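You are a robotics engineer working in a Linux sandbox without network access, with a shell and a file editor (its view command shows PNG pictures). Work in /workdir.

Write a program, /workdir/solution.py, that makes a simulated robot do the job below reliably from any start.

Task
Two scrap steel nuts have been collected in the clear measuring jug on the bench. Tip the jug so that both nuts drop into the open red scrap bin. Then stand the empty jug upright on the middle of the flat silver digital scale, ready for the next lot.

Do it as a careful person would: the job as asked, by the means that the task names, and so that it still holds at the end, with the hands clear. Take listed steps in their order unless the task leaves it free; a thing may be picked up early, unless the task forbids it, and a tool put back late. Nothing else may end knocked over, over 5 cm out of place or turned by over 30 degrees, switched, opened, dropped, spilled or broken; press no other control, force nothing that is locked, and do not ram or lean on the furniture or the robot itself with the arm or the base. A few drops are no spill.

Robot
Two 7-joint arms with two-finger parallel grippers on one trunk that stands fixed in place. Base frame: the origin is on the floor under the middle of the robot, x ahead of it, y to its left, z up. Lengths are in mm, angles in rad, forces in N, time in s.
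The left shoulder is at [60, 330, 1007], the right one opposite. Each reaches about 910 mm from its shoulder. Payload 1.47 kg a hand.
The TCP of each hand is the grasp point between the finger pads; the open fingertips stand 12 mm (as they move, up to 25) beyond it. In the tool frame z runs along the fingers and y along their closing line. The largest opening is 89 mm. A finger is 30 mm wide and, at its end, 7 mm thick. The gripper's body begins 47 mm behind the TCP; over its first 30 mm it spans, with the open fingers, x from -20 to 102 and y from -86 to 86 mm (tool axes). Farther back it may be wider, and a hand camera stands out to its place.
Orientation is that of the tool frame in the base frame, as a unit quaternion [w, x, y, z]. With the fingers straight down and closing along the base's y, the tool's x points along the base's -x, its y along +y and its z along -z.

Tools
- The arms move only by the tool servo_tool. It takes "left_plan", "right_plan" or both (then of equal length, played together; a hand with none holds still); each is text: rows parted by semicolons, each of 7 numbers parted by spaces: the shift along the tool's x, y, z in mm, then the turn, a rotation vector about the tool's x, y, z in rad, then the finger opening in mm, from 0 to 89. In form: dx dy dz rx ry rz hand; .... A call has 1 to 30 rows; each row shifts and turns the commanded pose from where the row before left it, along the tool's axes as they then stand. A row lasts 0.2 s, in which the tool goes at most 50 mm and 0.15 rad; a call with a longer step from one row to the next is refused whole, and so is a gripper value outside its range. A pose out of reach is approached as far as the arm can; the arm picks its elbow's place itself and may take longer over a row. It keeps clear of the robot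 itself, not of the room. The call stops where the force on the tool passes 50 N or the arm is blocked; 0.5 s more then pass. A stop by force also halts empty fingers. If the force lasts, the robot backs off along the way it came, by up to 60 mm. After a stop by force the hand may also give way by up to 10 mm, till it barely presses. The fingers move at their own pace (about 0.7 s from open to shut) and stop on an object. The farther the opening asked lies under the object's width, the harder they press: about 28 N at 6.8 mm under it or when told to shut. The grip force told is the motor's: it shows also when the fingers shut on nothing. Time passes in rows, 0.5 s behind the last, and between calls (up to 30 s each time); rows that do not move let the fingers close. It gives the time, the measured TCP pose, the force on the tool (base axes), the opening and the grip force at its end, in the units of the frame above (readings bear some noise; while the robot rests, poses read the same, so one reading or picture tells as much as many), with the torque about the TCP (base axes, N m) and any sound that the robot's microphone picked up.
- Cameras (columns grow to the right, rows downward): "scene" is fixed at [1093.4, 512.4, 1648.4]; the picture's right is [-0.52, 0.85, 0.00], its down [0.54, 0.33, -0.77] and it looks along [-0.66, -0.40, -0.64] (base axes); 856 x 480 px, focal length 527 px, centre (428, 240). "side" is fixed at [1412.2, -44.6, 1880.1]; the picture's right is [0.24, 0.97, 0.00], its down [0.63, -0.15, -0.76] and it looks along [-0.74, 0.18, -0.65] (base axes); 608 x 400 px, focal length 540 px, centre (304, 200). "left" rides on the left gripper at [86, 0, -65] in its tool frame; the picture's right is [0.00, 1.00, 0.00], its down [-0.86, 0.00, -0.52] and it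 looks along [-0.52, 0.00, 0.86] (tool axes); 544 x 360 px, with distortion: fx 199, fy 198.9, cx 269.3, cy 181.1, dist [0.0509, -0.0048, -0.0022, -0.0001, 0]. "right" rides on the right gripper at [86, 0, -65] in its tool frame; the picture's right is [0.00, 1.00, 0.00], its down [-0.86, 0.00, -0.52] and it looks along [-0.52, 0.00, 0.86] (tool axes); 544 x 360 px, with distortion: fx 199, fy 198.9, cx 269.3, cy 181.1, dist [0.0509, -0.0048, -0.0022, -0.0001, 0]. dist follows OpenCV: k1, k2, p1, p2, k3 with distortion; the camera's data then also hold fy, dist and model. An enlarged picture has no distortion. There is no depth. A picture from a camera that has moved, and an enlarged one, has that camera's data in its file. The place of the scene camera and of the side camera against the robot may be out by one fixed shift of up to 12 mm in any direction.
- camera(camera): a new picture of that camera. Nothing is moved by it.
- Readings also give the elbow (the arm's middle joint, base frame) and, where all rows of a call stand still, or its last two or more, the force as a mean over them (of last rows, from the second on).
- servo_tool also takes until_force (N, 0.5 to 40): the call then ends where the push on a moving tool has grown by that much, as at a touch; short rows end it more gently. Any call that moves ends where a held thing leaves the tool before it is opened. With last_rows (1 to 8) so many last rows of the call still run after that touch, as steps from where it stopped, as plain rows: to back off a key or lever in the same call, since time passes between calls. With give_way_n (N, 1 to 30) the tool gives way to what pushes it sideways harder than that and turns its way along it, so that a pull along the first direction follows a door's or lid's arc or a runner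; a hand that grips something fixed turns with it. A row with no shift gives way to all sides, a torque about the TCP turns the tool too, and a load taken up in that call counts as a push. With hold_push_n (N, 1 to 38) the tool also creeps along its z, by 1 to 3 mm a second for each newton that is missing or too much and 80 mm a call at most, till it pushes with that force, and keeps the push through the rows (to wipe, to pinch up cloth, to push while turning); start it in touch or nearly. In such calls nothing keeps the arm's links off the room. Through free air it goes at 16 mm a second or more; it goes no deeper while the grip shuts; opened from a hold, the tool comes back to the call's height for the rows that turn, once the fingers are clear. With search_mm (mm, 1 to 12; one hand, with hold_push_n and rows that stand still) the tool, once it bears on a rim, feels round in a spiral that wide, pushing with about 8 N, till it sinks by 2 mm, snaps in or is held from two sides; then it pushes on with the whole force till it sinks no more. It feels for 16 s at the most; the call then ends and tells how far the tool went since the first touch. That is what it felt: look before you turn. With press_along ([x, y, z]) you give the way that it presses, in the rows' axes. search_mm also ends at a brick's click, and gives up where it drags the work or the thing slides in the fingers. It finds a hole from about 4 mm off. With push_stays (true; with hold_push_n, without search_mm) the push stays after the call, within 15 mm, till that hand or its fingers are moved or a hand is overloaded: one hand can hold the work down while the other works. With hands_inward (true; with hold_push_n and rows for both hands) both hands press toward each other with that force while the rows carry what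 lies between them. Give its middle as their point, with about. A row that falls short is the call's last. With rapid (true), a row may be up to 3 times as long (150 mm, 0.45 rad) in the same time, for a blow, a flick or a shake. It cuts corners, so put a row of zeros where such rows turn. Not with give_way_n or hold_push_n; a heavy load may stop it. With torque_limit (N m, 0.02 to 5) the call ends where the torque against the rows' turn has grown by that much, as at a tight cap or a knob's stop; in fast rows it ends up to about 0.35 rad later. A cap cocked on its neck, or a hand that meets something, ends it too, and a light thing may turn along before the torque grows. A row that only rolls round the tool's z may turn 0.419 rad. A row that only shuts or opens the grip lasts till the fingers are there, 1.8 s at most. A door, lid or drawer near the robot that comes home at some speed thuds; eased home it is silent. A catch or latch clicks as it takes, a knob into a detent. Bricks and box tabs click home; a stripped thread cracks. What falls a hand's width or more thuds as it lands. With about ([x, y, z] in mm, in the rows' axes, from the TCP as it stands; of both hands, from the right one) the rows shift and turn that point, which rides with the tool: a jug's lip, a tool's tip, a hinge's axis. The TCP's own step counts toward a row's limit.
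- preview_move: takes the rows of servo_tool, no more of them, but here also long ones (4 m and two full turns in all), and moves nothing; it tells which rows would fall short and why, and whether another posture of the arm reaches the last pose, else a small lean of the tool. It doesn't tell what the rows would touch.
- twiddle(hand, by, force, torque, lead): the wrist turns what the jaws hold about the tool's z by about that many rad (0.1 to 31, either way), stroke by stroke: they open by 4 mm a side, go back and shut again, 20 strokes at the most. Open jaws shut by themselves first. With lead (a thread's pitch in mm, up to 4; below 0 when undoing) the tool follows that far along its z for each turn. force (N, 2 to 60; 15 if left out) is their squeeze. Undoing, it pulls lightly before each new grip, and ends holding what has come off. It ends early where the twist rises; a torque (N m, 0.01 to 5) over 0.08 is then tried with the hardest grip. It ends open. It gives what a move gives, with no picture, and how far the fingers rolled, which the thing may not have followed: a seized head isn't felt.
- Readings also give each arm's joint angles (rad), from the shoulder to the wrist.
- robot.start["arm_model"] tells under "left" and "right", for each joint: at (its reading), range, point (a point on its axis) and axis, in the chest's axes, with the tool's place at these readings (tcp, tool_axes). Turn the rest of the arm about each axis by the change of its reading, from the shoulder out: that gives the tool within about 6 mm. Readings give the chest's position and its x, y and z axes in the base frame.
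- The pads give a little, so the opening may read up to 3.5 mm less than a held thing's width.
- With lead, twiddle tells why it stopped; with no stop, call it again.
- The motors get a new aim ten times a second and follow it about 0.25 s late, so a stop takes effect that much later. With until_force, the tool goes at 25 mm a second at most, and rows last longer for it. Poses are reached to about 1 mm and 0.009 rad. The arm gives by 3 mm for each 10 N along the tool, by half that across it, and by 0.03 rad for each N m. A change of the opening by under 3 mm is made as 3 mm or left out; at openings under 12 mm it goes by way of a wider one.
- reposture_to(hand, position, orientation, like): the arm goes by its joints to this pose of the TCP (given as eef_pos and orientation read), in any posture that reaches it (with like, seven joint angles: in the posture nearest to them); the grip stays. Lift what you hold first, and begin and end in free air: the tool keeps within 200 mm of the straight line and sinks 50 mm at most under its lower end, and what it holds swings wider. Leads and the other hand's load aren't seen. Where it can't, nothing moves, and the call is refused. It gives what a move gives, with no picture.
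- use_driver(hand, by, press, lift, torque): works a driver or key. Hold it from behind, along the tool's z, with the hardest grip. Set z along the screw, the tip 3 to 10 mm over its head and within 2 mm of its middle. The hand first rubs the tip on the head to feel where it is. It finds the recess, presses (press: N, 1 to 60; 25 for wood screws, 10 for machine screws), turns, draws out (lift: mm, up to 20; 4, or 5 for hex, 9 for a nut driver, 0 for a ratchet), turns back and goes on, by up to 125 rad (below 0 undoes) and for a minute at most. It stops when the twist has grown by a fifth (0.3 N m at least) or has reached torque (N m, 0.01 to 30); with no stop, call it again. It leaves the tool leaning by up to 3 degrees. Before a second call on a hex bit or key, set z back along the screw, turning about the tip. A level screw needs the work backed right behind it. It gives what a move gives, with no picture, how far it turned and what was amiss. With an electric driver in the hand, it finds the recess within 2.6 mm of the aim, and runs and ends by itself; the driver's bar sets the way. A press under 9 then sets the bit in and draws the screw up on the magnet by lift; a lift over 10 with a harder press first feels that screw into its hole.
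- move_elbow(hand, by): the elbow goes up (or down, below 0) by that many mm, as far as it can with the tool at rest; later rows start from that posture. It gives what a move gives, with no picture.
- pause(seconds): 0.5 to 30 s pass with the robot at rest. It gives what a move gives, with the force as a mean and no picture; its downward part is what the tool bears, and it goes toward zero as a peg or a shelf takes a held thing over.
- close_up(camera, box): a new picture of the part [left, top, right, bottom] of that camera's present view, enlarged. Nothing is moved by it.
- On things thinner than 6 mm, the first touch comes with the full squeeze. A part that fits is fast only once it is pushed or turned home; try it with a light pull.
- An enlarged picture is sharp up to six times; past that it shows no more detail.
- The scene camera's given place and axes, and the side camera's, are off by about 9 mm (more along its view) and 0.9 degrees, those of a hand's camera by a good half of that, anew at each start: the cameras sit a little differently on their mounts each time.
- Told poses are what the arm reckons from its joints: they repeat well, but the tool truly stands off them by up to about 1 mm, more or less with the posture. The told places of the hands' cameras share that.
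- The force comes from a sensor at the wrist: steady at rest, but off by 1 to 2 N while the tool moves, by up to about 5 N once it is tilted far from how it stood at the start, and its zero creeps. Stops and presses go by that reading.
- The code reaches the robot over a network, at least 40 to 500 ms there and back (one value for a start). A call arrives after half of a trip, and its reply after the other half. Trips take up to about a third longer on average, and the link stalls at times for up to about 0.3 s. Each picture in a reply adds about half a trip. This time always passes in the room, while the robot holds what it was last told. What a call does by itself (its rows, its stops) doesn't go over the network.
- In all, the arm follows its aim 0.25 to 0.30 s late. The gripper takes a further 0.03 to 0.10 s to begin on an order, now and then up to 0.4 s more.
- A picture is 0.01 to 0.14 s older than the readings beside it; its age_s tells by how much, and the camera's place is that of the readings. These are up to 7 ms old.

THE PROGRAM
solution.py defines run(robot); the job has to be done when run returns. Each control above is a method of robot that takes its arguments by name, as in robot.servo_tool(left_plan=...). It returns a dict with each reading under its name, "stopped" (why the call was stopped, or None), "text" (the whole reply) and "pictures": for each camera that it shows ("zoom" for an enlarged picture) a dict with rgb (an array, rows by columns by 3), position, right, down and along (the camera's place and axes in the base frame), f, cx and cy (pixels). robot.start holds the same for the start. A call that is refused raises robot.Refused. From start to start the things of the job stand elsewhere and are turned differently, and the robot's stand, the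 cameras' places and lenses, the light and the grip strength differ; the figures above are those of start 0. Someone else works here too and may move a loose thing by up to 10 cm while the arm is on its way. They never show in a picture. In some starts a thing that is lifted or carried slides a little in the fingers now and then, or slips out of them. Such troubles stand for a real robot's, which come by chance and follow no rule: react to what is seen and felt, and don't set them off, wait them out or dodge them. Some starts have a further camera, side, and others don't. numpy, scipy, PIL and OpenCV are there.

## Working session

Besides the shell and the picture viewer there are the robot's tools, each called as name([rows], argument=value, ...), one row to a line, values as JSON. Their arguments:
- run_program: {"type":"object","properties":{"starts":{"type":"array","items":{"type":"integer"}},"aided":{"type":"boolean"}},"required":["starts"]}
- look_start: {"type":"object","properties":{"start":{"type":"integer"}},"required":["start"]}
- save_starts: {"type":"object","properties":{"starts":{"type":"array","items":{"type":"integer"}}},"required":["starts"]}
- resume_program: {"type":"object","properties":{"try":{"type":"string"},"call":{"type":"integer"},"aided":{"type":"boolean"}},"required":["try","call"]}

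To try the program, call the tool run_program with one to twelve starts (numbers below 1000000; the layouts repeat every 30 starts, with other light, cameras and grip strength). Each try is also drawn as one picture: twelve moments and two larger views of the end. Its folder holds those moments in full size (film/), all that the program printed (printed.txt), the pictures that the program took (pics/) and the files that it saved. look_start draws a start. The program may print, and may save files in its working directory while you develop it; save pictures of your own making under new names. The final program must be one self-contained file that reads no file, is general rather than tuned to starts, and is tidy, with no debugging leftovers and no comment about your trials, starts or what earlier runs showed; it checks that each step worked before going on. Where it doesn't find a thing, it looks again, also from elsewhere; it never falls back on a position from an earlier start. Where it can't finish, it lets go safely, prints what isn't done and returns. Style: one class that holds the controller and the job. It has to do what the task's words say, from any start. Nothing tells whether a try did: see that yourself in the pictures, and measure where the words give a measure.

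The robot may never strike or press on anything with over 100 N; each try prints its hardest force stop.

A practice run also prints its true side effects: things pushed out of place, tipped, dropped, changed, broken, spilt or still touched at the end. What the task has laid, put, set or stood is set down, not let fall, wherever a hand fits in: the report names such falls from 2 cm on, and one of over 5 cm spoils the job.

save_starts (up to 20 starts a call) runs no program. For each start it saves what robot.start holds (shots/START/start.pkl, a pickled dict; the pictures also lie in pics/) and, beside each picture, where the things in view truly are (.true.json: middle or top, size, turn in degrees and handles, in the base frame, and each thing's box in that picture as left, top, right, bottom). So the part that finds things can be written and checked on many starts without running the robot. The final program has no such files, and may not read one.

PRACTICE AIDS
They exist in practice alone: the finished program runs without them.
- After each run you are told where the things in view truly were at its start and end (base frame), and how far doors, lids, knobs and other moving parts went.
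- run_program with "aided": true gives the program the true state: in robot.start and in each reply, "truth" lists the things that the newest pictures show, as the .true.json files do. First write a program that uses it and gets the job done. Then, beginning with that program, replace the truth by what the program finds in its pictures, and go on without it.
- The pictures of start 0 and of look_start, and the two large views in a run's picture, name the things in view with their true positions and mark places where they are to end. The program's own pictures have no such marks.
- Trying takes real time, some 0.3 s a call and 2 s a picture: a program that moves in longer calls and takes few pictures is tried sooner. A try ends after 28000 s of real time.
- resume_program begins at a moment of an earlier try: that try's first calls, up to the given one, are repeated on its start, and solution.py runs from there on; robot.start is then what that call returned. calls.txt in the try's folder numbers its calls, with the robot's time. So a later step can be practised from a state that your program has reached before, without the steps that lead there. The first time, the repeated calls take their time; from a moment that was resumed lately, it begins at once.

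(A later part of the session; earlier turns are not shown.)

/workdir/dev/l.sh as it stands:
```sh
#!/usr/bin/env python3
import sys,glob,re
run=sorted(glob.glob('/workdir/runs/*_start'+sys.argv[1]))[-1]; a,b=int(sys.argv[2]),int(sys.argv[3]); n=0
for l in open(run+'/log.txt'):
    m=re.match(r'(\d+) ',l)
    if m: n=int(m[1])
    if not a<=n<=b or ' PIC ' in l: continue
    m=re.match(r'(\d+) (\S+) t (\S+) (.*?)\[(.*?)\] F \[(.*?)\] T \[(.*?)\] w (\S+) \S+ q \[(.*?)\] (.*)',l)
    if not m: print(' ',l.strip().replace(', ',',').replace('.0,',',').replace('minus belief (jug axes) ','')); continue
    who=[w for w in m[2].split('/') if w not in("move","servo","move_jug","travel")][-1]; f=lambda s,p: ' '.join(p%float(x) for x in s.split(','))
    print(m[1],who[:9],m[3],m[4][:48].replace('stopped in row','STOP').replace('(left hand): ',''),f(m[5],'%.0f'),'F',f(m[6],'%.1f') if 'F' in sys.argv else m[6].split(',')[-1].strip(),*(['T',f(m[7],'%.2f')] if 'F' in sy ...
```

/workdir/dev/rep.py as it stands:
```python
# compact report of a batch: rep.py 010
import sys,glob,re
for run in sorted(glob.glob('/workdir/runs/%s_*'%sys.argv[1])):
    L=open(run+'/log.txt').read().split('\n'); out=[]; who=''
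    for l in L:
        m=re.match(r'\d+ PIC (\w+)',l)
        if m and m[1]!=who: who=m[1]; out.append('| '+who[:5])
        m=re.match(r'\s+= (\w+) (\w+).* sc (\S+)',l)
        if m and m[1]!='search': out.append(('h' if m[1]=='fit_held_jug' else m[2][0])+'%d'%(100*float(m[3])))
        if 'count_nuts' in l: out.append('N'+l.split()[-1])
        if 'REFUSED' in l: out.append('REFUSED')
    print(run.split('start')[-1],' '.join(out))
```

resume_program(try="029_start156", call=40)

```text
start 156: the program ran to its end; ended at 99 s after 14 calls; force stops 0; side effects: none; picture: runs/037_start156/film.png
truly, at the start (base frame, mm): measuring jug middle [487.0, 129.0, 922.0], turned -135.0 degrees; scrap bin middle [704.0, 99.0, 912.0], turned -49.0 degrees; M16 nut middle [483.0, 125.0, 860.0], turned -45.0 degrees; M16 nut middle [511.0, 154.0, 860.0], turned -45.0 degrees; kitchen scale pan top [793.0, -145.0, 868.0], turned -45.0 degrees
truly, at the end (base frame, mm): measuring jug middle [491.0, 133.0, 922.0], turned -137.0 degrees; scrap bin middle [704.0, 99.0, 912.0], turned -49.0 degrees; M16 nut middle [724.0, 151.0, 860.0], turned -119.0 degrees; M16 nut middle [651.0, 12.0, 860.0], turned -72.0 degrees; kitchen scale pan top [793.0, -145.0, 868.0], turned -45.0 degrees
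truly, parts that move: left bench drawer slides from 0 (shut) to 400 (open) mm: 0 at the start, 0 to 0 on the way, 0 at the end
held None False
```

```bash
cd /workdir; dev/l.sh 156 1 10; cat dev/clean.py dev/tail.py > solution.py
```

```text
  1 REFUSED put_away/travel reposture_to it found no way there; nothing moved
  2 REFUSED put_away/travel reposture_to it found no way there; nothing moved
  3 REFUSED put_away/travel reposture_to it found no way there; nothing moved
  4 REFUSED put_away/travel reposture_to it found no way there; nothing moved
  5 REFUSED put_away/travel reposture_to it found no way there; nothing moved
  6 REFUSED put_away/travel reposture_to it found no way there; nothing moved
  7 REFUSED put_away/travel reposture_to it found no way there; nothing moved
8 put_away 77.1   432 69 1245 F -2.8 w 9.6 q -2.1 -0.7 1.9 1.4 2.1 2.5 -1.7 e-173,1215 
9 lower 83.8   433 70 1110 F -2.6 w 9.6 q -2.0 -0.9 1.9 1.6 2.1 2.5 -2.1 e-134,1174 
10 lower 90.6   434 71 975 F -3.0 w 9.6 q -2.0 -1.1 2.0 1.6 2.1 2.5 -2.3 e-109,1111 
```

run_program(starts=[156,126,136,106,146,125,149,152])

```text
start 156: the program ran to its end; ended at 104 s after 58 calls; force stops 0; side effects: none; picture: runs/038_start156/film.png
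truly, at the start (base frame, mm): measuring jug middle [487.0, 129.0, 922.0], turned -135.0 degrees; scrap bin middle [704.0, 99.0, 912.0], turned -49.0 degrees; M16 nut middle [483.0, 125.0, 860.0], turned -45.0 degrees; M16 nut middle [511.0, 154.0, 860.0], turned -45.0 degrees; kitchen scale pan top [793.0, -145.0, 868.0], turned -45.0 degrees
truly, at the end (base frame, mm): measuring jug middle [781.0, -138.0, 940.0], turned 154.0 degrees; scrap bin middle [705.0, 98.0, 912.0], turned -49.0 degrees; M16 nut middle [621.0, 46.0, 860.0], turned 7.0 degrees; M16 nut middle [745.0, 63.0, 860.0], turned -169.0 degrees; kitchen scale pan top [793.0, -145.0, 868.0], turned -45.0 degrees; kitchen scale middle [780.0, -157.0, 859.0], turned -45.0 degrees; small bronze bush middle [928.0, -51.0, 871.0], turned -45.0 degrees; small bronze bush middle [964.0, -16.0, 871.0], turned -25.0 degrees
truly, parts that move: kitchen scale tare button slides from 0 (shut) to 2 (open) mm: -0 at the start, -0 to -0 on the way, -0 at the end; left bench drawer slides from 0 (shut) to 400 (open) mm: 0 at the start, 0 to 0 on the way, 0 at the end
Both nuts lie in the bin.
The jug stands on the scale.

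start 126: the program ran to its end; ended at 95 s after 58 calls; force stops 0; side effects: none; picture: runs/038_start126/film.png
truly, at the start (base frame, mm): measuring jug middle [487.0, 129.0, 922.0], turned -135.0 degrees; scrap bin middle [704.0, 99.0, 912.0], turned -49.0 degrees; M16 nut middle [483.0, 125.0, 860.0], turned -45.0 degrees; M16 nut middle [511.0, 153.0, 860.0], turned -45.0 degrees; kitchen scale pan top [793.0, -145.0, 868.0], turned -45.0 degrees
truly, at the end (base frame, mm): measuring jug middle [781.0, -138.0, 940.0], turned 148.0 degrees; scrap bin middle [705.0, 98.0, 912.0], turned -49.0 degrees; M16 nut middle [616.0, 82.0, 866.0], turned -145.0 degrees; M16 nut middle [749.0, 197.0, 860.0], turned 125.0 degrees; kitchen scale pan top [793.0, -145.0, 868.0], turned -45.0 degrees; kitchen scale middle [780.0, -158.0, 859.0], turned -45.0 degrees; small bronze bush middle [928.0, -52.0, 871.0], turned -45.0 degrees; small bronze bush middle [964.0, -16.0, 871.0], turned -25.0 degrees
truly, parts that move: kitchen scale tare button slides from 0 (shut) to 2 (open) mm: -0 at the start, -0 to -0 on the way, -0 at the end; left bench drawer slides from 0 (shut) to 400 (open) mm: 0 at the start, 0 to 0 on the way, 0 at the end
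Both nuts lie in the bin.
The jug stands on the scale.

start 136: the program ran to its end; ended at 101 s after 58 calls; force stops 0; side effects: none; picture: runs/038_start136/film.png
truly, at the start (base frame, mm): measuring jug middle [685.0, 239.0, 922.0], turned 180.0 degrees; scrap bin middle [812.0, 50.0, 912.0], turned -113.0 degrees; M16 nut middle [680.0, 239.0, 860.0], turned -90.0 degrees; M16 nut middle [720.0, 239.0, 860.0], turned -90.0 degrees; kitchen scale pan top [708.0, -171.0, 868.0], turned -90.0 degrees
truly, at the end (base frame, mm): measuring jug middle [700.0, -175.0, 940.0], turned -139.0 degrees; scrap bin middle [813.0, 50.0, 912.0], turned -113.0 degrees; M16 nut middle [796.0, -1.0, 860.0], turned 59.0 degrees; M16 nut middle [861.0, 58.0, 866.0], turned 61.0 degrees; kitchen scale pan top [708.0, -171.0, 868.0], turned -90.0 degrees; kitchen scale middle [690.0, -171.0, 859.0], turned -90.0 degrees; small bronze bush middle [870.0, -201.0, 871.0], turned -90.0 degrees; small bronze bush middle [920.0, -201.0, 871.0], turned -70.0 degrees; left bench drawer middle [747.0, 67.0, 734.0], slid to 0.0 (shut 0.0, open 400.0)
truly, parts that move: kitchen scale tare button slides from 0 (shut) to 2 (open) mm: -0 at the start, -0 to -0 on the way, -0 at the end; left bench drawer slides from 0 (shut) to 400 (open) mm: 0 at the start, 0 to 0 on the way, 0 at the end
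Both nuts lie in the bin.
The jug stands on the scale.

start 106: the program ran to its end; ended at 101 s after 58 calls; force stops 0; side effects: none; picture: runs/038_start106/film.png
truly, at the start (base frame, mm): measuring jug middle [685.0, 239.0, 922.0], turned 180.0 degrees; scrap bin middle [812.0, 50.0, 912.0], turned -113.0 degrees; M16 nut middle [680.0, 239.0, 860.0], turned -90.0 degrees; M16 nut middle [720.0, 239.0, 860.0], turned -90.0 degrees; kitchen scale pan top [708.0, -171.0, 868.0], turned -90.0 degrees
truly, at the end (base frame, mm): measuring jug middle [697.0, -174.0, 940.0], turned -140.0 degrees; scrap bin middle [813.0, 50.0, 912.0], turned -113.0 degrees; M16 nut middle [838.0, -15.0, 860.0], turned -171.0 degrees; M16 nut middle [861.0, -30.0, 867.0], turned -98.0 degrees; kitchen scale pan top [708.0, -171.0, 868.0], turned -90.0 degrees; kitchen scale middle [690.0, -171.0, 859.0], turned -90.0 degrees; small bronze bush middle [870.0, -201.0, 871.0], turned -90.0 degrees; small bronze bush middle [920.0, -201.0, 871.0], turned -70.0 degrees; left bench drawer middle [747.0, 67.0, 734.0], slid to 0.0 (shut 0.0, open 400.0)
truly, parts that move: kitchen scale tare button slides from 0 (shut) to 2 (open) mm: -0 at the start, -0 to -0 on the way, -0 at the end; left bench drawer slides from 0 (shut) to 400 (open) mm: 0 at the start, 0 to 0 on the way, 0 at the end
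Both nuts lie in the bin.
The jug stands on the scale.

start 146: the program ran to its end; ended at 111 s after 58 calls; force stops 0; side effects: none; picture: runs/038_start146/film.png
truly, at the start (base frame, mm): measuring jug middle [635.0, 199.0, 922.0], turned 180.0 degrees; scrap bin middle [721.0, -26.0, 912.0], turned 96.0 degrees; M16 nut middle [630.0, 199.0, 860.0], turned -90.0 degrees; M16 nut middle [670.0, 199.0, 860.0], turned -90.0 degrees; kitchen scale pan top [658.0, -211.0, 868.0], turned -90.0 degrees; kitchen scale tare button middle [554.0, -266.0, 869.0], slid to -0.0 (shut 0.0, open 2.0)
truly, at the end (base frame, mm): measuring jug middle [648.0, -221.0, 940.0], turned -137.0 degrees; scrap bin middle [723.0, -26.0, 912.0], turned 95.0 degrees; M16 nut middle [818.0, -5.0, 866.0], turned 40.0 degrees; M16 nut middle [723.0, -55.0, 860.0], turned 158.0 degrees; kitchen scale pan top [658.0, -211.0, 868.0], turned -90.0 degrees; kitchen scale middle [640.0, -211.0, 859.0], turned -90.0 degrees; small bronze bush middle [820.0, -241.0, 871.0], turned -90.0 degrees; kitchen scale tare button middle [554.0, -266.0, 869.0], slid to -0.0 (shut 0.0, open 2.0); small bronze bush middle [870.0, -241.0, 871.0], turned -70.0 degrees; blue bush tray middle [845.0, -281.0, 865.0], turned -90.0 degrees; large bronze bush middle [820.0, -316.0, 871.0], turned -50.0 degrees
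truly, parts that move: kitchen scale tare button slides from 0 (shut) to 2 (open) mm: -0 at the start, -0 to -0 on the way, -0 at the end; left bench drawer slides from 0 (shut) to 400 (open) mm: 0 at the start, 0 to 0 on the way, 0 at the end; right bench drawer slides from 0 (shut) to 400 (open) mm: 0 at the start, 0 to 0 on the way, 0 at the end
Both nuts lie in the bin.
The jug stands on the scale.

start 125: the program ran to its end; ended at 116 s after 58 calls; force stops 0; side effects: none; picture: runs/038_start125/film.png
truly, at the start (base frame, mm): measuring jug middle [635.0, 173.0, 922.0], turned 180.0 degrees; scrap bin middle [722.0, -13.0, 912.0], turned 74.0 degrees; M16 nut middle [630.0, 173.0, 860.0], turned -90.0 degrees; M16 nut middle [670.0, 173.0, 860.0], turned -90.0 degrees; kitchen scale pan top [658.0, -237.0, 868.0], turned -90.0 degrees; kitchen scale tare button middle [554.0, -292.0, 869.0], slid to -0.0 (shut 0.0, open 2.0)
truly, at the end (base frame, mm): measuring jug middle [647.0, -246.0, 940.0], turned -145.0 degrees; scrap bin middle [722.0, -13.0, 912.0], turned 74.0 degrees; M16 nut middle [714.0, -51.0, 860.0], turned -95.0 degrees; M16 nut middle [825.0, 7.0, 860.0], turned 104.0 degrees; kitchen scale pan top [658.0, -237.0, 868.0], turned -90.0 degrees; kitchen scale middle [640.0, -237.0, 859.0], turned -90.0 degrees; small bronze bush middle [820.0, -267.0, 871.0], turned -90.0 degrees; kitchen scale tare button middle [554.0, -292.0, 869.0], slid to -0.0 (shut 0.0, open 2.0); small bronze bush middle [870.0, -267.0, 871.0], turned -70.0 degrees; left bench drawer middle [697.0, 117.0, 734.0], slid to 0.0 (shut 0.0, open 400.0)
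truly, parts that move: kitchen scale tare button slides from 0 (shut) to 2 (open) mm: -0 at the start, -0 to -0 on the way, -0 at the end; left bench drawer slides from 0 (shut) to 400 (open) mm: 0 at the start, 0 to 0 on the way, 0 at the end; right bench drawer slides from 0 (shut) to 400 (open) mm: 0 at the start, 0 to 0 on the way, 0 at the end
Both nuts lie in the bin.
The jug stands on the scale.

start 149: the program ran to its end; ended at 104 s after 61 calls; force stops 0; side effects: none; picture: runs/038_start149/film.png
truly, at the start (base frame, mm): measuring jug middle [635.0, 334.0, 922.0], turned 180.0 degrees; scrap bin middle [768.0, 133.0, 912.0], turned 108.0 degrees; M16 nut middle [630.0, 334.0, 860.0], turned -90.0 degrees; M16 nut middle [670.0, 334.0, 860.0], turned -90.0 degrees; kitchen scale pan top [658.0, -76.0, 868.0], turned -90.0 degrees; kitchen scale tare button middle [554.0, -131.0, 869.0], slid to -0.0 (shut 0.0, open 2.0); kitchen scale middle [640.0, -76.0, 859.0], turned -90.0 degrees
truly, at the end (base frame, mm): measuring jug middle [651.0, -91.0, 940.0], turned -136.0 degrees; scrap bin middle [767.0, 136.0, 912.0], turned 108.0 degrees; M16 nut middle [873.0, 113.0, 860.0], turned -128.0 degrees; M16 nut middle [841.0, 160.0, 866.0], turned -158.0 degrees; kitchen scale pan top [658.0, -76.0, 868.0], turned -90.0 degrees; kitchen scale middle [640.0, -76.0, 859.0], turned -90.0 degrees; small bronze bush middle [820.0, -106.0, 871.0], turned -90.0 degrees; small bronze bush middle [870.0, -106.0, 871.0], turned -70.0 degrees; left bench drawer middle [697.0, 117.0, 734.0], slid to 0.0 (shut 0.0, open 400.0); blue bush tray middle [845.0, -146.0, 865.0], turned -90.0 degrees; kitchen scale tare button middle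 [554.0, -131.0, 869.0], slid to -0.0 (shut 0.0, open 2.0)
truly, parts that move: kitchen scale tare button slides from 0 (shut) to 2 (open) mm: -0 at the start, -0 to -0 on the way, -0 at the end; left bench drawer slides from 0 (shut) to 400 (open) mm: 0 at the start, 0 to 0 on the way, 0 at the end
Both nuts lie in the bin.
The jug stands on the scale.

start 152: the program ran to its end; ended at 94 s after 58 calls; force stops 0; side effects: none; picture: runs/038_start152/film.png
truly, at the start (base frame, mm): measuring jug middle [635.0, 205.0, 922.0], turned 180.0 degrees; scrap bin middle [724.0, 43.0, 912.0], turned -89.0 degrees; M16 nut middle [630.0, 205.0, 860.0], turned -90.0 degrees; M16 nut middle [670.0, 205.0, 860.0], turned -90.0 degrees; kitchen scale pan top [658.0, -205.0, 868.0], turned -90.0 degrees; kitchen scale tare button middle [554.0, -260.0, 869.0], slid to -0.0 (shut 0.0, open 2.0)
truly, at the end (base frame, mm): measuring jug middle [645.0, -213.0, 940.0], turned -142.0 degrees; scrap bin middle [727.0, 43.0, 912.0], turned -90.0 degrees; M16 nut middle [694.0, 93.0, 860.0], turned -133.0 degrees; M16 nut middle [775.0, 69.0, 866.0], turned 99.0 degrees; kitchen scale pan top [658.0, -205.0, 868.0], turned -90.0 degrees; kitchen scale middle [640.0, -205.0, 859.0], turned -90.0 degrees; small bronze bush middle [820.0, -235.0, 871.0], turned -90.0 degrees; left bench drawer middle [697.0, 117.0, 734.0], slid to 0.0 (shut 0.0, open 400.0)
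truly, parts that move: kitchen scale tare button slides from 0 (shut) to 2 (open) mm: -0 at the start, -0 to -0 on the way, -0 at the end; left bench drawer slides from 0 (shut) to 400 (open) mm: 0 at the start, 0 to 0 on the way, 0 at the end; right bench drawer slides from 0 (shut) to 400 (open) mm: 0 at the start, 0 to 0 on the way, 0 at the end
Both nuts lie in the bin.
The jug stands on the scale.
```

```bash
cd /workdir; for s in 156 126 136 106 146 125 149 152; do echo "== $s"; dev/l.sh $s 26 45 | grep -E " (tip|aim_at_bi|carry_ove) " | cut -c1-120; done; ls runs/038_start152; python3 dev/rep.py 038 2>&1 | tail -12
```

```text
== 156
28 aim_at_bi 48.2   597 251 1117 F -3.6 w 9.6 q 0.3 1.3 1.6 1.3 0.3 -1.0 -1.7 e-192,1079 
32 tip 55.6   654 181 1161 F -3.0 w 9.6 q 0.2 1.6 2.2 1.3 0.3 -1.0 -1.0 e-218,1032 
33 aim_at_bi 56.6   653 182 1158 F -3.1 w 9.6 q 0.2 1.6 2.2 1.3 0.3 -1.0 -1.0 e-217,1029 
36 tip 63.2   729 90 1164 F -2.8 w 9.6 q 0.1 1.7 2.5 1.3 0.5 -0.9 -0.7 e-257,1013 thud, thud
37 tip 68.7   596 252 1118 F -2.8 w 9.6 q 0.3 1.3 1.6 1.3 0.3 -1.0 -1.7 e-189,1080 
41 carry_ove 76.2   707 -105 1118 F -3.1 w 9.6 q -0.9 1.2 1.6 1.9 0.5 0.2 -1.7 e-521,1109 
== 126
28 aim_at_bi 44.4   581 259 1118 F -2.3 w 9.6 q 0.3 1.3 1.6 1.4 0.3 -1.0 -1.7 e-191,1076 
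32 tip 51.1   640 190 1159 F -2.2 w 9.6 q 0.2 1.6 2.2 1.4 0.3 -1.0 -1.0 e-216,1028 
33 aim_at_bi 51.9   640 192 1160 F -2.2 w 9.6 q 0.2 1.6 2.2 1.4 0.3 -1.0 -1.0 e-216,1030 
36 tip 58.0   717 101 1164 F -1.8 w 9.6 q 0.2 1.7 2.5 1.3 0.5 -0.9 -0.7 e-251,1008 thud, thud
37 tip 63.4   581 259 1117 F -1.3 w 9.6 q 0.3 1.3 1.6 1.4 0.3 -1.0 -1.7 e-191,1076 
41 carry_ove 70.0   709 -96 1119 F -1.6 w 9.6 q -0.9 1.2 1.7 1.9 0.5 0.0 -1.8 e-514,1110 
== 136
28 aim_at_bi 47.0   724 -118 1116 F -1.4 w 9.6 q 0.1 1.3 1.5 1.3 0.3 -0.9 -1.7 e241,1082 
32 tip 54.8   764 -37 1159 F -1.1 w 9.6 q 0.0 1.5 2.1 1.3 0.3 -0.9 -0.9 e280,1044 
33 aim_at_bi 55.7   762 -36 1160 F -1.2 w 9.6 q 0.0 1.5 2.1 1.3 0.3 -0.9 -0.9 e281,1044 
36 tip 62.2   813 70 1164 F -0.3 w 9.6 q -0.1 1.6 2.4 1.2 0.5 -0.9 -0.6 e324,1023 thud
37 tip 67.8   724 -117 1116 F -1.0 w 9.6 q 0.1 1.3 1.5 1.3 0.3 -0.9 -1.7 e240,1086 
41 carry_ove 73.2   638 -232 1118 F -1.2 w 9.6 q 0.1 1.3 1.6 1.4 0.3 -0.7 -1.7 e239,1090 
== 106
28 aim_at_bi 49.2   721 -121 1118 F -2.6 w 9.4 q 0.1 1.3 1.5 1.3 0.3 -0.9 -1.7 e239,1084 
32 tip 56.2   761 -38 1159 F -2.1 w 9.4 q 0.0 1.5 2.1 1.3 0.3 -0.9 -0.9 e280,1045 
33 aim_at_bi 57.1   762 -36 1160 F -2.2 w 9.1 q 0.0 1.5 2.1 1.3 0.3 -0.9 -0.9 e280,1045 
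36 tip 63.6   812 68 1164 F -1.2 w 9.1 q -0.1 1.7 2.4 1.2 0.4 -0.9 -0.6 e321,1020 thud, thud
37 tip 69.1   723 -119 1116 F -1.5 w 9.4 q 0.1 1.3 1.5 1.3 0.3 -0.9 -1.7 e239,1084 
41 carry_ove 74.1   634 -230 1117 F -1.1 w 9.4 q 0.1 1.3 1.6 1.4 0.3 -0.7 -1.7 e241,1088 
== 146
28 aim_at_bi 55.2   570 -182 1117 F -2.5 w 9.6 q 0.0 1.2 1.6 1.8 0.3 -1.1 -1.6 e270,1102 
32 tip 63.0   627 -113 1159 F -2.1 w 9.6 q -0.0 1.6 2.1 1.7 0.4 -1.1 -0.9 e293,1017 
33 aim_at_bi 64.0   627 -114 1160 F -2.1 w 9.6 q -0.0 1.6 2.1 1.7 0.4 -1.1 -0.9 e292,1018 
36 tip 70.8   703 -24 1164 F -1.5 w 9.6 q -0.1 1.8 2.4 1.6 0.6 -1.0 -0.6 e322,989 
37 tip 76.4   570 -182 1116 F -1.7 w 9.6 q 0.0 1.2 1.6 1.8 0.3 -1.1 -1.6 e269,1104 
41 carry_ove 81.9   587 -276 1117 F -1.4 w 9.6 q 0.3 1.3 1.5 1.4 0.3 -0.8 -1.6 e196,1088 
== 125
28 aim_at_bi 57.2   588 -155 1117 F -2.4 w 9.6 q -0.0 1.3 1.6 1.8 0.3 -1.1 -1.6 e289,1096 
32 tip 65.5   646 -83 1160 F -2.4 w 9.6 q -0.1 1.6 2.2 1.7 0.4 -1.1 -0.9 e308,1014 
33 aim_at_bi 67.4   647 -83 1160 F -2.3 w 9.6 q -0.1 1.6 2.2 1.7 0.4 -1.1 -0.9 e307,1014 
36 tip 74.8   718 10 1164 F -1.5 w 9.6 q -0.1 1.8 2.5 1.6 0.6 -1.0 -0.7 e337,985 thud, thud
37 tip 80.5   591 -154 1117 F -1.3 w 9.6 q -0.0 1.3 1.6 1.8 0.3 -1.1 -1.6 e286,1097 
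41 carry_ove 86.7   578 -295 1117 F -1.7 w 9.6 q 0.3 1.3 1.5 1.4 0.3 -0.7 -1.6 e205,1091 
== 149
31 aim_at_bi 52.8   678 -41 1116 F 1.1 w 9.6 q -0.2 1.3 1.6 1.8 0.3 -1.1 -1.6 e340,1089 
35 tip 60.0   717 40 1160 F 1.0 w 9.6 q -0.3 1.7 2.2 1.7 0.4 -1.1 -0.9 e364,1010 
36 aim_at_bi 60.8   718 41 1160 F 1.3 w 9.6 q -0.3 1.7 2.2 1.7 0.4 -1.1 -0.9 e364,1010 
39 tip 67.0   768 146 1163 F 1.9 w 9.6 q -0.3 1.8 2.4 1.6 0.6 -1.0 -0.6 e396,987 thud, thud
40 tip 72.4   679 -41 1118 F 1.8 w 9.6 q -0.2 1.2 1.6 1.8 0.3 -1.1 -1.6 e341,1105 
44 carry_ove 77.2   588 -145 1118 F 0.8 w 9.6 q -0.2 1.2 1.6 1.9 0.3 -0.9 -1.6 e325,1102 
== 152
28 aim_at_bi 46.8   625 -113 1116 F -1.5 w 9.6 q -0.2 1.3 1.6 1.8 0.3 -1.0 -1.6 e325,1096 
32 tip 53.3   680 -42 1160 F -1.1 w 9.6 q -0.2 1.6 2.2 1.7 0.5 -1.0 -1.0 e338,1013 
33 aim_at_bi 54.1   681 -40 1160 F -1.3 w 9.6 q -0.2 1.6 2.2 1.7 0.5 -1.0 -1.0 e338,1015 
36 tip 60.1   751 53 1162 F -0.6 w 9.6 q -0.2 1.8 2.4 1.5 0.7 -0.9 -0.7 e363,993 thud, thud
37 tip 65.5   624 -113 1119 F -0.4 w 9.6 q -0.2 1.3 1.6 1.8 0.3 -1.0 -1.6 e325,1098 
41 carry_ove 70.0   579 -263 1117 F -0.7 w 9.6 q 0.2 1.3 1.6 1.5 0.3 -0.8 -1.6 e232,1089 
calls.txt
film
film.png
log.txt
pics
printed.txt
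saved.pkl
solution.py
106 | surve j88 b34 b34 b28 b28 s88 s70 s56 s28 s28 s30 s70 s77 s47 | take_ j81 j95 j73 j87 | empty b35 b35 b20 b19 b28 b30 | stand b20 b19 s79 s79 s59 s59 | check s83 s82 j63 j70 b32 b28 N3
125 | surve j83 b20 b20 b21 b19 b19 b19 s84 s64 s83 s63 s26 s24 s77 s43 | take_ j74 j91 j61 j74 | empty b32 b25 b20 b16 b25 b21 | stand b21 b16 s55 s62 s48 s51 | check s82 s81 j60 j67 b31 b28 N2
126 | surve j96 b24 b24 b23 b24 b20 b20 b20 b20 s55 s55 s42 s43 s28 s27 s27 s75 s54 | take_ j80 j92 j70 j67 | empty b25 b27 b13 b18 b23 b23 | stand b13 b17 s69 s59 s23 s28 | check s76 s78 j59 j68 b28 b26 N2
136 | surve j86 b26 b24 b20 b22 s69 s51 s70 s38 s31 s50 s90 s85 | take_ j82 j92 j68 j87 | empty b34 b23 b20 b16 b27 b19 | stand b21 b17 s79 s70 s56 s46 | check s86 s84 j62 j73 b33 b30 N2
146 | surve j84 b31 b31 b31 b26 b26 b26 b11 b11 s63 s50 s51 s66 s27 s26 s25 s85 s78 | take_ j69 j90 j72 j79 | empty b30 b28 b16 b15 b18 b20 | stand b16 b15 s53 s53 s48 s40 | check s81 s81 j56 j68 b28 b28 N2
149 | surve j42 j46 j43 j49 j28 b25 b25 b25 b22 b22 b22 b12 s82 s63 s24 s26 s82 s62 s25 j77 s86 s87 | take_ j68 j89 j68 j78 | empty b28 b25 b18 b18 b22 b18 | stand b18 b18 s75 s78 s43 s50 | check s81 s84 j53 j71 b28 b28 N2
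152 | surve j80 b26 b26 b26 b20 b20 b20 s80 s61 s80 s62 s28 s28 s27 s89 s83 | take_ j86 j96 j70 j71 | empty b31 b27 b19 b20 b25 b22 | stand b19 b19 s63 s64 s44 s49 | check s83 s81 j62 j75 b31 b30 N2
156 | surve j100 b35 b35 b35 b35 b28 b28 b28 b28 s89 s70 s89 s69 s30 s27 s28 s86 s86 | take_ j72 j91 j57 j61 | empty b26 b22 b18 b15 b28 b21 | stand b18 b15 s70 s52 s36 s28 | check s78 s80 j49 j65 b28 b27 N2
```

View /workdir/runs/038_start152/film.png

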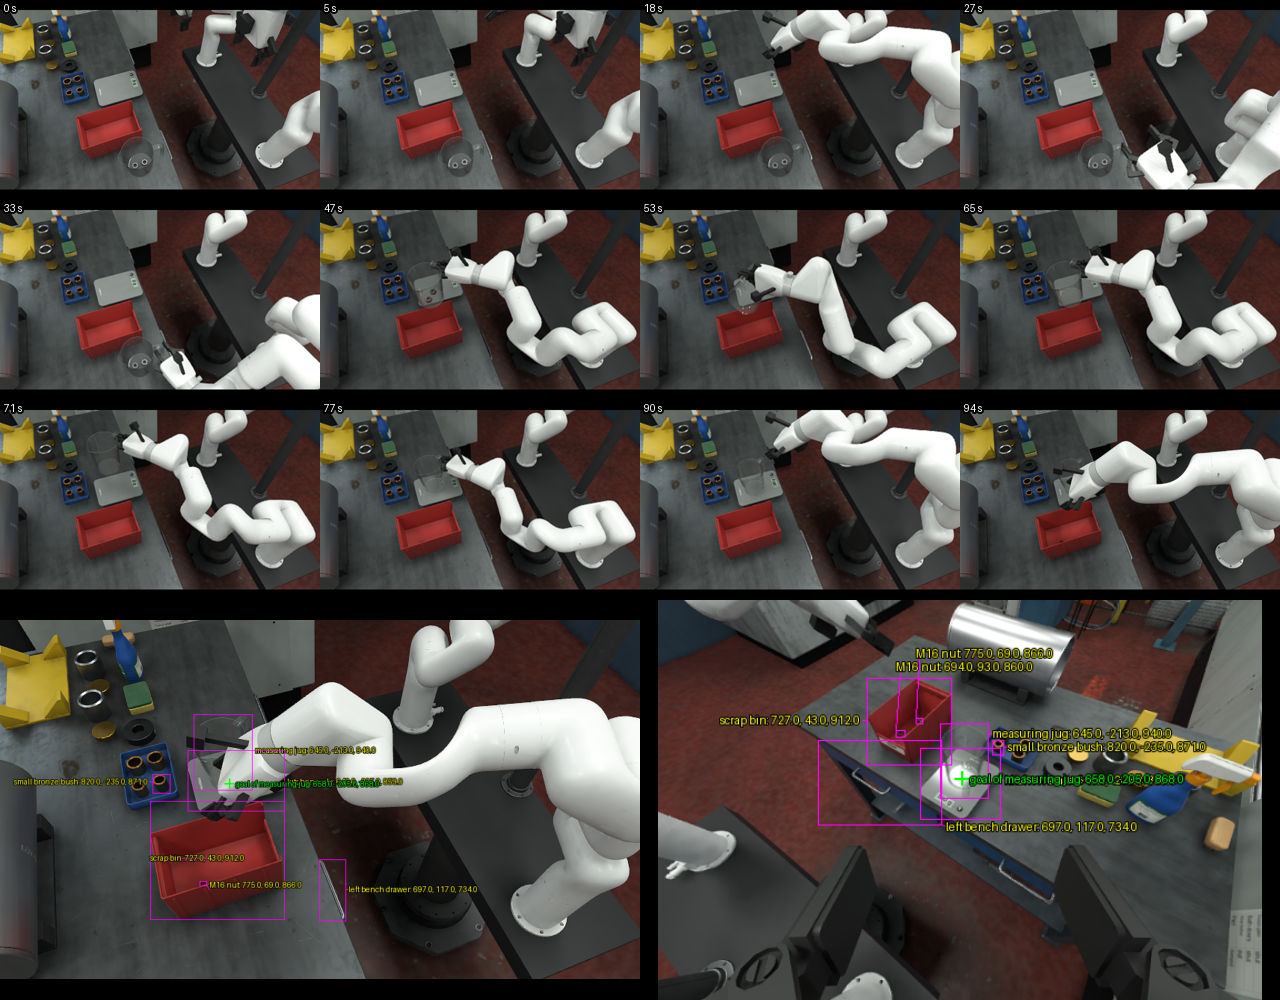

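```bash
cd /workdir; cp dev/clean.py solution.py; diff dev/clean_029.py solution.py; awk 'length>120' solution.py; python3 -m pyflakes solution.py 2>&1 | head
```

```text
423c423
<         """Takes an empty hand through free air to a pose, or a little above it if there is no way there.
---
>         """Takes a hand through free air to a pose, or a little above it if there is no way there.
467c467
<         """Plays the rows and tells why they were stopped, if they were."""
---
>         """Plays the rows as far as the arm can follow them, and tells what stopped it, if anything did."""
472,474c472,474
<             if self.reading["stopped"]:
<                 return self.reading["stopped"]
<         return None
---
>             if self.reading["stopped"] or "out of reach" in self.reading["text"]:
>                 break
>         return self.reading["stopped"]
481,482c481,482
<     def move(self, *poses, step=32.0, swing=0.1):
<         """Moves through the poses and checks that the hand got to the last."""
---
>     def move(self, *poses, step=32.0, swing=0.1, must_arrive=True):
>         """Moves through the poses and checks that the hand met nothing and got to the last."""
487c487,488
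<         if np.linalg.norm(miss[:3, 3]) > 15 or Rotation.from_matrix(miss[:3, :3]).magnitude() > 0.12:
---
>         arrived = np.linalg.norm(miss[:3, 3]) < 15 and Rotation.from_matrix(miss[:3, :3]).magnitude() < 0.12
>         if must_arrive and not arrived:
526a528,539
>     def put_away(self, place, by_joints):
>         """Stands the held jug on a place; going by its joints frees an arm that has run into their limits."""
>         if by_joints:
>             top = at_height(self.holding(standing(place)), CLEAR_Z + 50)
>             self.travel(top, self.working_posture(top))
>             self.check_grip()
>         else:
>             if self.tilt() > 0.3:
>                 self.tip(0.0)
>             self.carry_over(place, CLEAR_Z)
>         self.set_down(place)
> 
529c542
<         for attempt in range(3):
---
>         for by_joints, on_scale in product((False, True), repeat=2):
532,534c545
<                     place = self.place_on_scale() if attempt % 2 else self.places["jug"]
<                     self.carry_over(place, CLEAR_Z)
<                     self.set_down(place)
---
>                     self.put_away(self.place_on_scale() if on_scale else self.places["jug"], by_joints)
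708c719,722
<         """The hand's pose with the jug tipped by the angle, its spout over the bin and all of it above the walls."""
---
>         """The hand's pose with the jug tipped by the angle, its spout over the bin and all of it above the walls.
> 
>         The farther away the bin is, the more the jug is tipped across the arm's line and short of the bin's middle,
>         so that the arm need not stretch."""
710,711c724,728
<         swivel, tip = turn(UP, self.heading(bin_place) + self.side * np.radians(65)), turn(LEFT, angle)
<         position = carry(standing(bin_place), -15 * AHEAD)[0] - swivel @ (25 * AHEAD + tip @ SPOUT)
---
>         heading, far = self.heading(bin_place), distance(bin_place[:3], self.shoulder())
>         across, short = np.radians(np.interp(far, [660, 780], [65, 85])), np.interp(far, [780, 820], [0, 35])
>         swivel, tip = turn(UP, heading + self.side * across), turn(LEFT, angle)
>         target = carry(standing(bin_place), -15 * AHEAD)[0] - short * turn(UP, heading) @ AHEAD
>         position = target - swivel @ (25 * AHEAD + tip @ SPOUT)
715,716c732,739
<     def tip(self, start, end, swing=0.1):
<         self.move(*map(self.tipped, np.linspace(start, end, int(abs(end - start) / 0.19) + 2)), swing=swing)
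---
>     def tilt(self):
>         """How far the held jug is tipped."""
>         return np.arccos(np.clip((self.tool() @ self.held)[2, 2], -1, 1))
> 
>     def tip(self, angle, **pace):
>         """Tips the jug over the bin from its present tilt to the angle."""
>         angles = np.linspace(self.tilt(), angle, int(abs(angle - self.tilt()) / 0.19) + 2)
>         self.move(*map(self.tipped, angles[1:]), **pace)
732c755
<             self.tip(0.0, BRINK)
---
>             self.tip(BRINK)
734,735c757,758
<             self.tip(BRINK, angle, swing=0.04)
<             self.tip(angle, 0.0)
---
>             self.tip(angle, swing=0.04, must_arrive=False)
>             self.tip(0.0)
python3.13: No module named pyflakes
```

run_program(starts=[165,166,167,168,169,170,171,172,173,174])

```text
start 165: the program ran to its end; ended at 84 s after 44 calls; force stops 0; side effects: none; picture: runs/039_start165/film.png
truly, at the start (base frame, mm): measuring jug middle [685.0, 452.0, 922.0], turned 180.0 degrees; scrap bin middle [750.0, 242.0, 912.0], turned -90.0 degrees; M16 nut middle [680.0, 452.0, 860.0], turned -90.0 degrees; M16 nut middle [720.0, 452.0, 860.0], turned -90.0 degrees; kitchen scale pan top [708.0, 42.0, 868.0], turned -90.0 degrees
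truly, at the end (base frame, mm): measuring jug middle [689.0, 446.0, 922.0], turned 180.0 degrees; scrap bin middle [750.0, 242.0, 912.0], turned -90.0 degrees; M16 nut middle [684.0, 448.0, 860.0], turned -90.0 degrees; M16 nut middle [724.0, 447.0, 860.0], turned -90.0 degrees; kitchen scale pan top [708.0, 42.0, 868.0], turned -90.0 degrees
truly, parts that move: kitchen scale tare button slides from 0 (shut) to 2 (open) mm: -0 at the start, -0 to -0 on the way, -0 at the end; left bench drawer slides from 0 (shut) to 400 (open) mm: 0 at the start, 0 to 0 on the way, 0 at the end
Trouble: the arm could not reach its goal
Trouble while letting go: the arm could not reach its goal
Trouble while letting go: the arm could not reach its goal
Trouble while letting go: the arm could not reach its goal
Trouble while letting go: the arm could not reach its goal
Not done: the nuts were not both seen in the bin.
Not done: the jug is not centred on the scale.

start 166: the program ran to its end; ended at 111 s after 58 calls; force stops 0; side effects: none; picture: runs/039_start166/film.png
truly, at the start (base frame, mm): measuring jug middle [685.0, 239.0, 922.0], turned 180.0 degrees; scrap bin middle [812.0, 50.0, 912.0], turned -113.0 degrees; M16 nut middle [680.0, 239.0, 860.0], turned -90.0 degrees; M16 nut middle [720.0, 239.0, 860.0], turned -90.0 degrees; kitchen scale pan top [708.0, -171.0, 868.0], turned -90.0 degrees
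truly, at the end (base frame, mm): measuring jug middle [698.0, -185.0, 940.0], turned -137.0 degrees; scrap bin middle [812.0, 50.0, 912.0], turned -113.0 degrees; M16 nut middle [812.0, 14.0, 866.0], turned 61.0 degrees; M16 nut middle [836.0, 74.0, 866.0], turned -57.0 degrees; kitchen scale pan top [708.0, -171.0, 868.0], turned -90.0 degrees; kitchen scale middle [690.0, -171.0, 859.0], turned -90.0 degrees; small bronze bush middle [870.0, -201.0, 871.0], turned -90.0 degrees; small bronze bush middle [920.0, -201.0, 871.0], turned -70.0 degrees; left bench drawer middle [747.0, 67.0, 734.0], slid to 0.0 (shut 0.0, open 400.0)
truly, parts that move: kitchen scale tare button slides from 0 (shut) to 2 (open) mm: -0 at the start, -0 to -0 on the way, -0 at the end; left bench drawer slides from 0 (shut) to 400 (open) mm: 0 at the start, 0 to 0 on the way, 0 at the end
Both nuts lie in the bin.
The jug stands on the scale.

start 167: the program ran to its end; ended at 100 s after 58 calls; force stops 0; side effects: none; picture: runs/039_start167/film.png
truly, at the start (base frame, mm): measuring jug middle [727.0, 200.0, 922.0], turned 180.0 degrees; scrap bin middle [685.0, 7.0, 912.0], turned -112.0 degrees; M16 nut middle [722.0, 200.0, 860.0], turned -90.0 degrees; M16 nut middle [762.0, 200.0, 860.0], turned -90.0 degrees; kitchen scale pan top [750.0, -210.0, 868.0], turned -90.0 degrees
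truly, at the end (base frame, mm): measuring jug middle [742.0, -222.0, 940.0], turned -130.0 degrees; scrap bin middle [685.0, 7.0, 912.0], turned -113.0 degrees; M16 nut middle [763.0, -52.0, 866.0], turned -65.0 degrees; M16 nut middle [643.0, 17.0, 860.0], turned 173.0 degrees; kitchen scale pan top [750.0, -210.0, 868.0], turned -90.0 degrees; kitchen scale middle [732.0, -210.0, 859.0], turned -90.0 degrees; kitchen scale tare button middle [646.0, -265.0, 869.0], slid to -0.0 (shut 0.0, open 2.0); left bench drawer middle [747.0, 67.0, 734.0], slid to 0.0 (shut 0.0, open 400.0)
truly, parts that move: kitchen scale tare button slides from 0 (shut) to 2 (open) mm: -0 at the start, -0 to -0 on the way, -0 at the end; left bench drawer slides from 0 (shut) to 400 (open) mm: 0 at the start, 0 to 0 on the way, 0 at the end; right bench drawer slides from 0 (shut) to 400 (open) mm: 0 at the start, 0 to 0 on the way, 0 at the end
Both nuts lie in the bin.
The jug stands on the scale.

start 168: the program ran to its end; ended at 107 s after 61 calls; force stops 0; side effects: none; picture: runs/039_start168/film.png
truly, at the start (base frame, mm): measuring jug middle [635.0, 338.0, 922.0], turned 180.0 degrees; scrap bin middle [753.0, 155.0, 912.0], turned -89.0 degrees; M16 nut middle [630.0, 338.0, 860.0], turned -90.0 degrees; M16 nut middle [670.0, 338.0, 860.0], turned -90.0 degrees; kitchen scale pan top [658.0, -72.0, 868.0], turned -90.0 degrees; kitchen scale tare button middle [554.0, -127.0, 869.0], slid to -0.0 (shut 0.0, open 2.0)
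truly, at the end (base frame, mm): measuring jug middle [653.0, -85.0, 940.0], turned -122.0 degrees; scrap bin middle [753.0, 155.0, 912.0], turned -89.0 degrees; M16 nut middle [716.0, 176.0, 866.0], turned 53.0 degrees; M16 nut middle [699.0, 196.0, 860.0], turned -177.0 degrees; kitchen scale pan top [658.0, -72.0, 868.0], turned -90.0 degrees; kitchen scale middle [640.0, -72.0, 859.0], turned -90.0 degrees; small bronze bush middle [820.0, -102.0, 871.0], turned -90.0 degrees; small bronze bush middle [870.0, -102.0, 871.0], turned -70.0 degrees; left bench drawer middle [697.0, 117.0, 734.0], slid to 0.0 (shut 0.0, open 400.0); kitchen scale tare button middle [554.0, -127.0, 869.0], slid to -0.0 (shut 0.0, open 2.0)
truly, parts that move: kitchen scale tare button slides from 0 (shut) to 2 (open) mm: -0 at the start, -0 to -0 on the way, -0 at the end; left bench drawer slides from 0 (shut) to 400 (open) mm: 0 at the start, 0 to 0 on the way, 0 at the end
Both nuts lie in the bin.
The jug stands on the scale.

start 169: the program ran to its end; ended at 131 s after 61 calls; force stops 0; side effects: none; picture: runs/039_start169/film.png
truly, at the start (base frame, mm): measuring jug middle [685.0, 323.0, 922.0], turned 180.0 degrees; scrap bin middle [725.0, 86.0, 912.0], turned 90.0 degrees; M16 nut middle [680.0, 323.0, 860.0], turned -90.0 degrees; M16 nut middle [720.0, 323.0, 860.0], turned -90.0 degrees; kitchen scale pan top [708.0, -87.0, 868.0], turned -90.0 degrees
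truly, at the end (base frame, mm): measuring jug middle [700.0, -98.0, 940.0], turned -127.0 degrees; scrap bin middle [725.0, 86.0, 912.0], turned 90.0 degrees; M16 nut middle [711.0, 95.0, 860.0], turned 7.0 degrees; M16 nut middle [642.0, 120.0, 860.0], turned -131.0 degrees; kitchen scale pan top [708.0, -87.0, 868.0], turned -90.0 degrees; kitchen scale middle [690.0, -87.0, 859.0], turned -90.0 degrees; kitchen scale tare button middle [604.0, -142.0, 869.0], slid to -0.0 (shut 0.0, open 2.0); small bronze bush middle [870.0, -117.0, 871.0], turned -90.0 degrees; small bronze bush middle [920.0, -117.0, 871.0], turned -70.0 degrees; left bench drawer middle [747.0, 117.0, 734.0], slid to 0.0 (shut 0.0, open 400.0)
truly, parts that move: kitchen scale tare button slides from 0 (shut) to 2 (open) mm: -0 at the start, -0 to -0 on the way, -0 at the end; left bench drawer slides from 0 (shut) to 400 (open) mm: 0 at the start, 0 to 0 on the way, 0 at the end
Both nuts lie in the bin.
The jug stands on the scale.

start 170: the program ran to its end; ended at 104 s after 58 calls; force stops 0; side effects: none; picture: runs/039_start170/film.png
truly, at the start (base frame, mm): measuring jug middle [635.0, 199.0, 922.0], turned 180.0 degrees; scrap bin middle [700.0, -11.0, 912.0], turned -90.0 degrees; M16 nut middle [630.0, 199.0, 860.0], turned -90.0 degrees; M16 nut middle [670.0, 199.0, 860.0], turned -90.0 degrees; kitchen scale pan top [658.0, -211.0, 868.0], turned -90.0 degrees; kitchen scale tare button middle [554.0, -266.0, 869.0], slid to -0.0 (shut 0.0, open 2.0)
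truly, at the end (base frame, mm): measuring jug middle [649.0, -227.0, 940.0], turned -144.0 degrees; scrap bin middle [700.0, -7.0, 912.0], turned -89.0 degrees; M16 nut middle [678.0, -36.0, 860.0], turned 161.0 degrees; M16 nut middle [729.0, -35.0, 860.0], turned -161.0 degrees; kitchen scale pan top [658.0, -211.0, 868.0], turned -90.0 degrees; kitchen scale middle [640.0, -211.0, 859.0], turned -90.0 degrees; small bronze bush middle [820.0, -241.0, 871.0], turned -90.0 degrees; kitchen scale tare button middle [554.0, -266.0, 869.0], slid to -0.0 (shut 0.0, open 2.0); small bronze bush middle [870.0, -241.0, 871.0], turned -70.0 degrees
truly, parts that move: kitchen scale tare button slides from 0 (shut) to 2 (open) mm: -0 at the start, -0 to -0 on the way, -0 at the end; left bench drawer slides from 0 (shut) to 400 (open) mm: 0 at the start, 0 to 0 on the way, 0 at the end; right bench drawer slides from 0 (shut) to 400 (open) mm: 0 at the start, 0 to 0 on the way, 0 at the end
Both nuts lie in the bin.
The jug stands on the scale.

start 171: the program ran to its end; ended at 103 s after 61 calls; force stops 0; side effects: none; picture: runs/039_start171/film.png
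truly, at the start (base frame, mm): measuring jug middle [685.0, 422.0, 922.0], turned 180.0 degrees; scrap bin middle [722.0, 254.0, 912.0], turned -101.0 degrees; M16 nut middle [680.0, 422.0, 860.0], turned -90.0 degrees; M16 nut middle [720.0, 422.0, 860.0], turned -90.0 degrees; kitchen scale pan top [708.0, 12.0, 868.0], turned -90.0 degrees
truly, at the end (base frame, mm): measuring jug middle [699.0, -1.0, 940.0], turned -126.0 degrees; scrap bin middle [770.0, 206.0, 912.0], turned -101.0 degrees; M16 nut middle [864.0, 239.0, 860.0], turned -62.0 degrees; M16 nut middle [826.0, 210.0, 860.0], turned 78.0 degrees; kitchen scale pan top [708.0, 12.0, 868.0], turned -90.0 degrees; kitchen scale middle [690.0, 12.0, 859.0], turned -90.0 degrees; small bronze bush middle [870.0, -18.0, 871.0], turned -90.0 degrees; kitchen scale tare button middle [604.0, -43.0, 869.0], slid to -0.0 (shut 0.0, open 2.0); small bronze bush middle [920.0, -18.0, 871.0], turned -70.0 degrees; left bench drawer middle [747.0, 117.0, 734.0], slid to 0.0 (shut 0.0, open 400.0)
truly, parts that move: kitchen scale tare button slides from 0 (shut) to 2 (open) mm: -0 at the start, -0 to -0 on the way, -0 at the end; left bench drawer slides from 0 (shut) to 400 (open) mm: 0 at the start, 0 to 0 on the way, 0 at the end
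Both nuts lie in the bin.
The jug stands on the scale.

start 172: the program ran to its end; ended at 104 s after 61 calls; force stops 0; side effects: none; picture: runs/039_start172/film.png
truly, at the start (base frame, mm): measuring jug middle [635.0, 357.0, 922.0], turned 180.0 degrees; scrap bin middle [694.0, 188.0, 912.0], turned 83.0 degrees; M16 nut middle [630.0, 357.0, 860.0], turned -90.0 degrees; M16 nut middle [670.0, 357.0, 860.0], turned -90.0 degrees; kitchen scale pan top [658.0, -53.0, 868.0], turned -90.0 degrees; kitchen scale tare button middle [554.0, -108.0, 869.0], slid to -0.0 (shut 0.0, open 2.0)
truly, at the end (base frame, mm): measuring jug middle [644.0, -66.0, 940.0], turned -134.0 degrees; scrap bin middle [694.0, 188.0, 912.0], turned 83.0 degrees; M16 nut middle [644.0, 165.0, 860.0], turned 0.0 degrees; M16 nut middle [791.0, 151.0, 866.0], turned 103.0 degrees; kitchen scale pan top [658.0, -53.0, 868.0], turned -90.0 degrees; kitchen scale middle [640.0, -53.0, 859.0], turned -90.0 degrees; kitchen scale tare button middle [554.0, -108.0, 869.0], slid to -0.0 (shut 0.0, open 2.0); small bronze bush middle [820.0, -83.0, 871.0], turned -90.0 degrees; left bench drawer middle [697.0, 117.0, 734.0], slid to 0.0 (shut 0.0, open 400.0)
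truly, parts that move: kitchen scale tare button slides from 0 (shut) to 2 (open) mm: -0 at the start, -0 to -0 on the way, -0 at the end; left bench drawer slides from 0 (shut) to 400 (open) mm: 0 at the start, 0 to 0 on the way, 0 at the end
Both nuts lie in the bin.
The jug stands on the scale.

start 173: the program ran to its end; ended at 117 s after 61 calls; force stops 0; side effects: none; picture: runs/039_start173/film.png
truly, at the start (base frame, mm): measuring jug middle [635.0, 405.0, 922.0], turned 180.0 degrees; scrap bin middle [759.0, 205.0, 912.0], turned -100.0 degrees; M16 nut middle [630.0, 405.0, 860.0], turned -90.0 degrees; M16 nut middle [670.0, 405.0, 860.0], turned -90.0 degrees; kitchen scale pan top [658.0, -5.0, 868.0], turned -90.0 degrees; kitchen scale tare button middle [554.0, -60.0, 869.0], slid to -0.0 (shut 0.0, open 2.0); kitchen scale middle [640.0, -5.0, 859.0], turned -90.0 degrees
truly, at the end (base frame, mm): measuring jug middle [648.0, -13.0, 940.0], turned -131.0 degrees; scrap bin middle [760.0, 205.0, 912.0], turned -101.0 degrees; M16 nut middle [818.0, 148.0, 860.0], turned -35.0 degrees; M16 nut middle [779.0, 212.0, 866.0], turned -4.0 degrees; kitchen scale pan top [658.0, -5.0, 868.0], turned -90.0 degrees; kitchen scale middle [640.0, -5.0, 859.0], turned -90.0 degrees; small bronze bush middle [820.0, -35.0, 871.0], turned -90.0 degrees; small bronze bush middle [870.0, -35.0, 871.0], turned -70.0 degrees; kitchen scale tare button middle [554.0, -60.0, 869.0], slid to -0.0 (shut 0.0, open 2.0); left bench drawer middle [697.0, 167.0, 734.0], slid to 0.0 (shut 0.0, open 400.0); blue bush tray middle [845.0, -75.0, 865.0], turned -90.0 degrees
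truly, parts that move: kitchen scale tare button slides from 0 (shut) to 2 (open) mm: -0 at the start, -0 to -0 on the way, -0 at the end; left bench drawer slides from 0 (shut) to 400 (open) mm: 0 at the start, 0 to 0 on the way, 0 at the end
Both nuts lie in the bin.
The jug stands on the scale.

start 174: the program ran to its end; ended at 111 s after 58 calls; force stops 0; side effects: none; picture: runs/039_start174/film.png
truly, at the start (base frame, mm): measuring jug middle [724.0, 250.0, 922.0], turned 180.0 degrees; scrap bin middle [675.0, 76.0, 912.0], turned 104.0 degrees; M16 nut middle [719.0, 250.0, 860.0], turned -90.0 degrees; M16 nut middle [759.0, 250.0, 860.0], turned -90.0 degrees; kitchen scale pan top [747.0, -160.0, 868.0], turned -90.0 degrees
truly, at the end (base frame, mm): measuring jug middle [735.0, -173.0, 940.0], turned -126.0 degrees; scrap bin middle [675.0, 76.0, 912.0], turned 104.0 degrees; M16 nut middle [712.0, 123.0, 860.0], turned -159.0 degrees; M16 nut middle [653.0, 44.0, 866.0], turned 80.0 degrees; kitchen scale pan top [747.0, -160.0, 868.0], turned -90.0 degrees; kitchen scale middle [729.0, -160.0, 859.0], turned -90.0 degrees; kitchen scale tare button middle [643.0, -215.0, 869.0], slid to -0.0 (shut 0.0, open 2.0); left bench drawer middle [697.0, 117.0, 734.0], slid to 0.0 (shut 0.0, open 400.0)
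truly, parts that move: kitchen scale tare button slides from 0 (shut) to 2 (open) mm: -0 at the start, -0 to -0 on the way, -0 at the end; left bench drawer slides from 0 (shut) to 400 (open) mm: 0 at the start, 0 to 0 on the way, 0 at the end; right bench drawer slides from 0 (shut) to 400 (open) mm: 0 at the start, 0 to 0 on the way, 0 at the end
Both nuts lie in the bin.
The jug stands on the scale.
```

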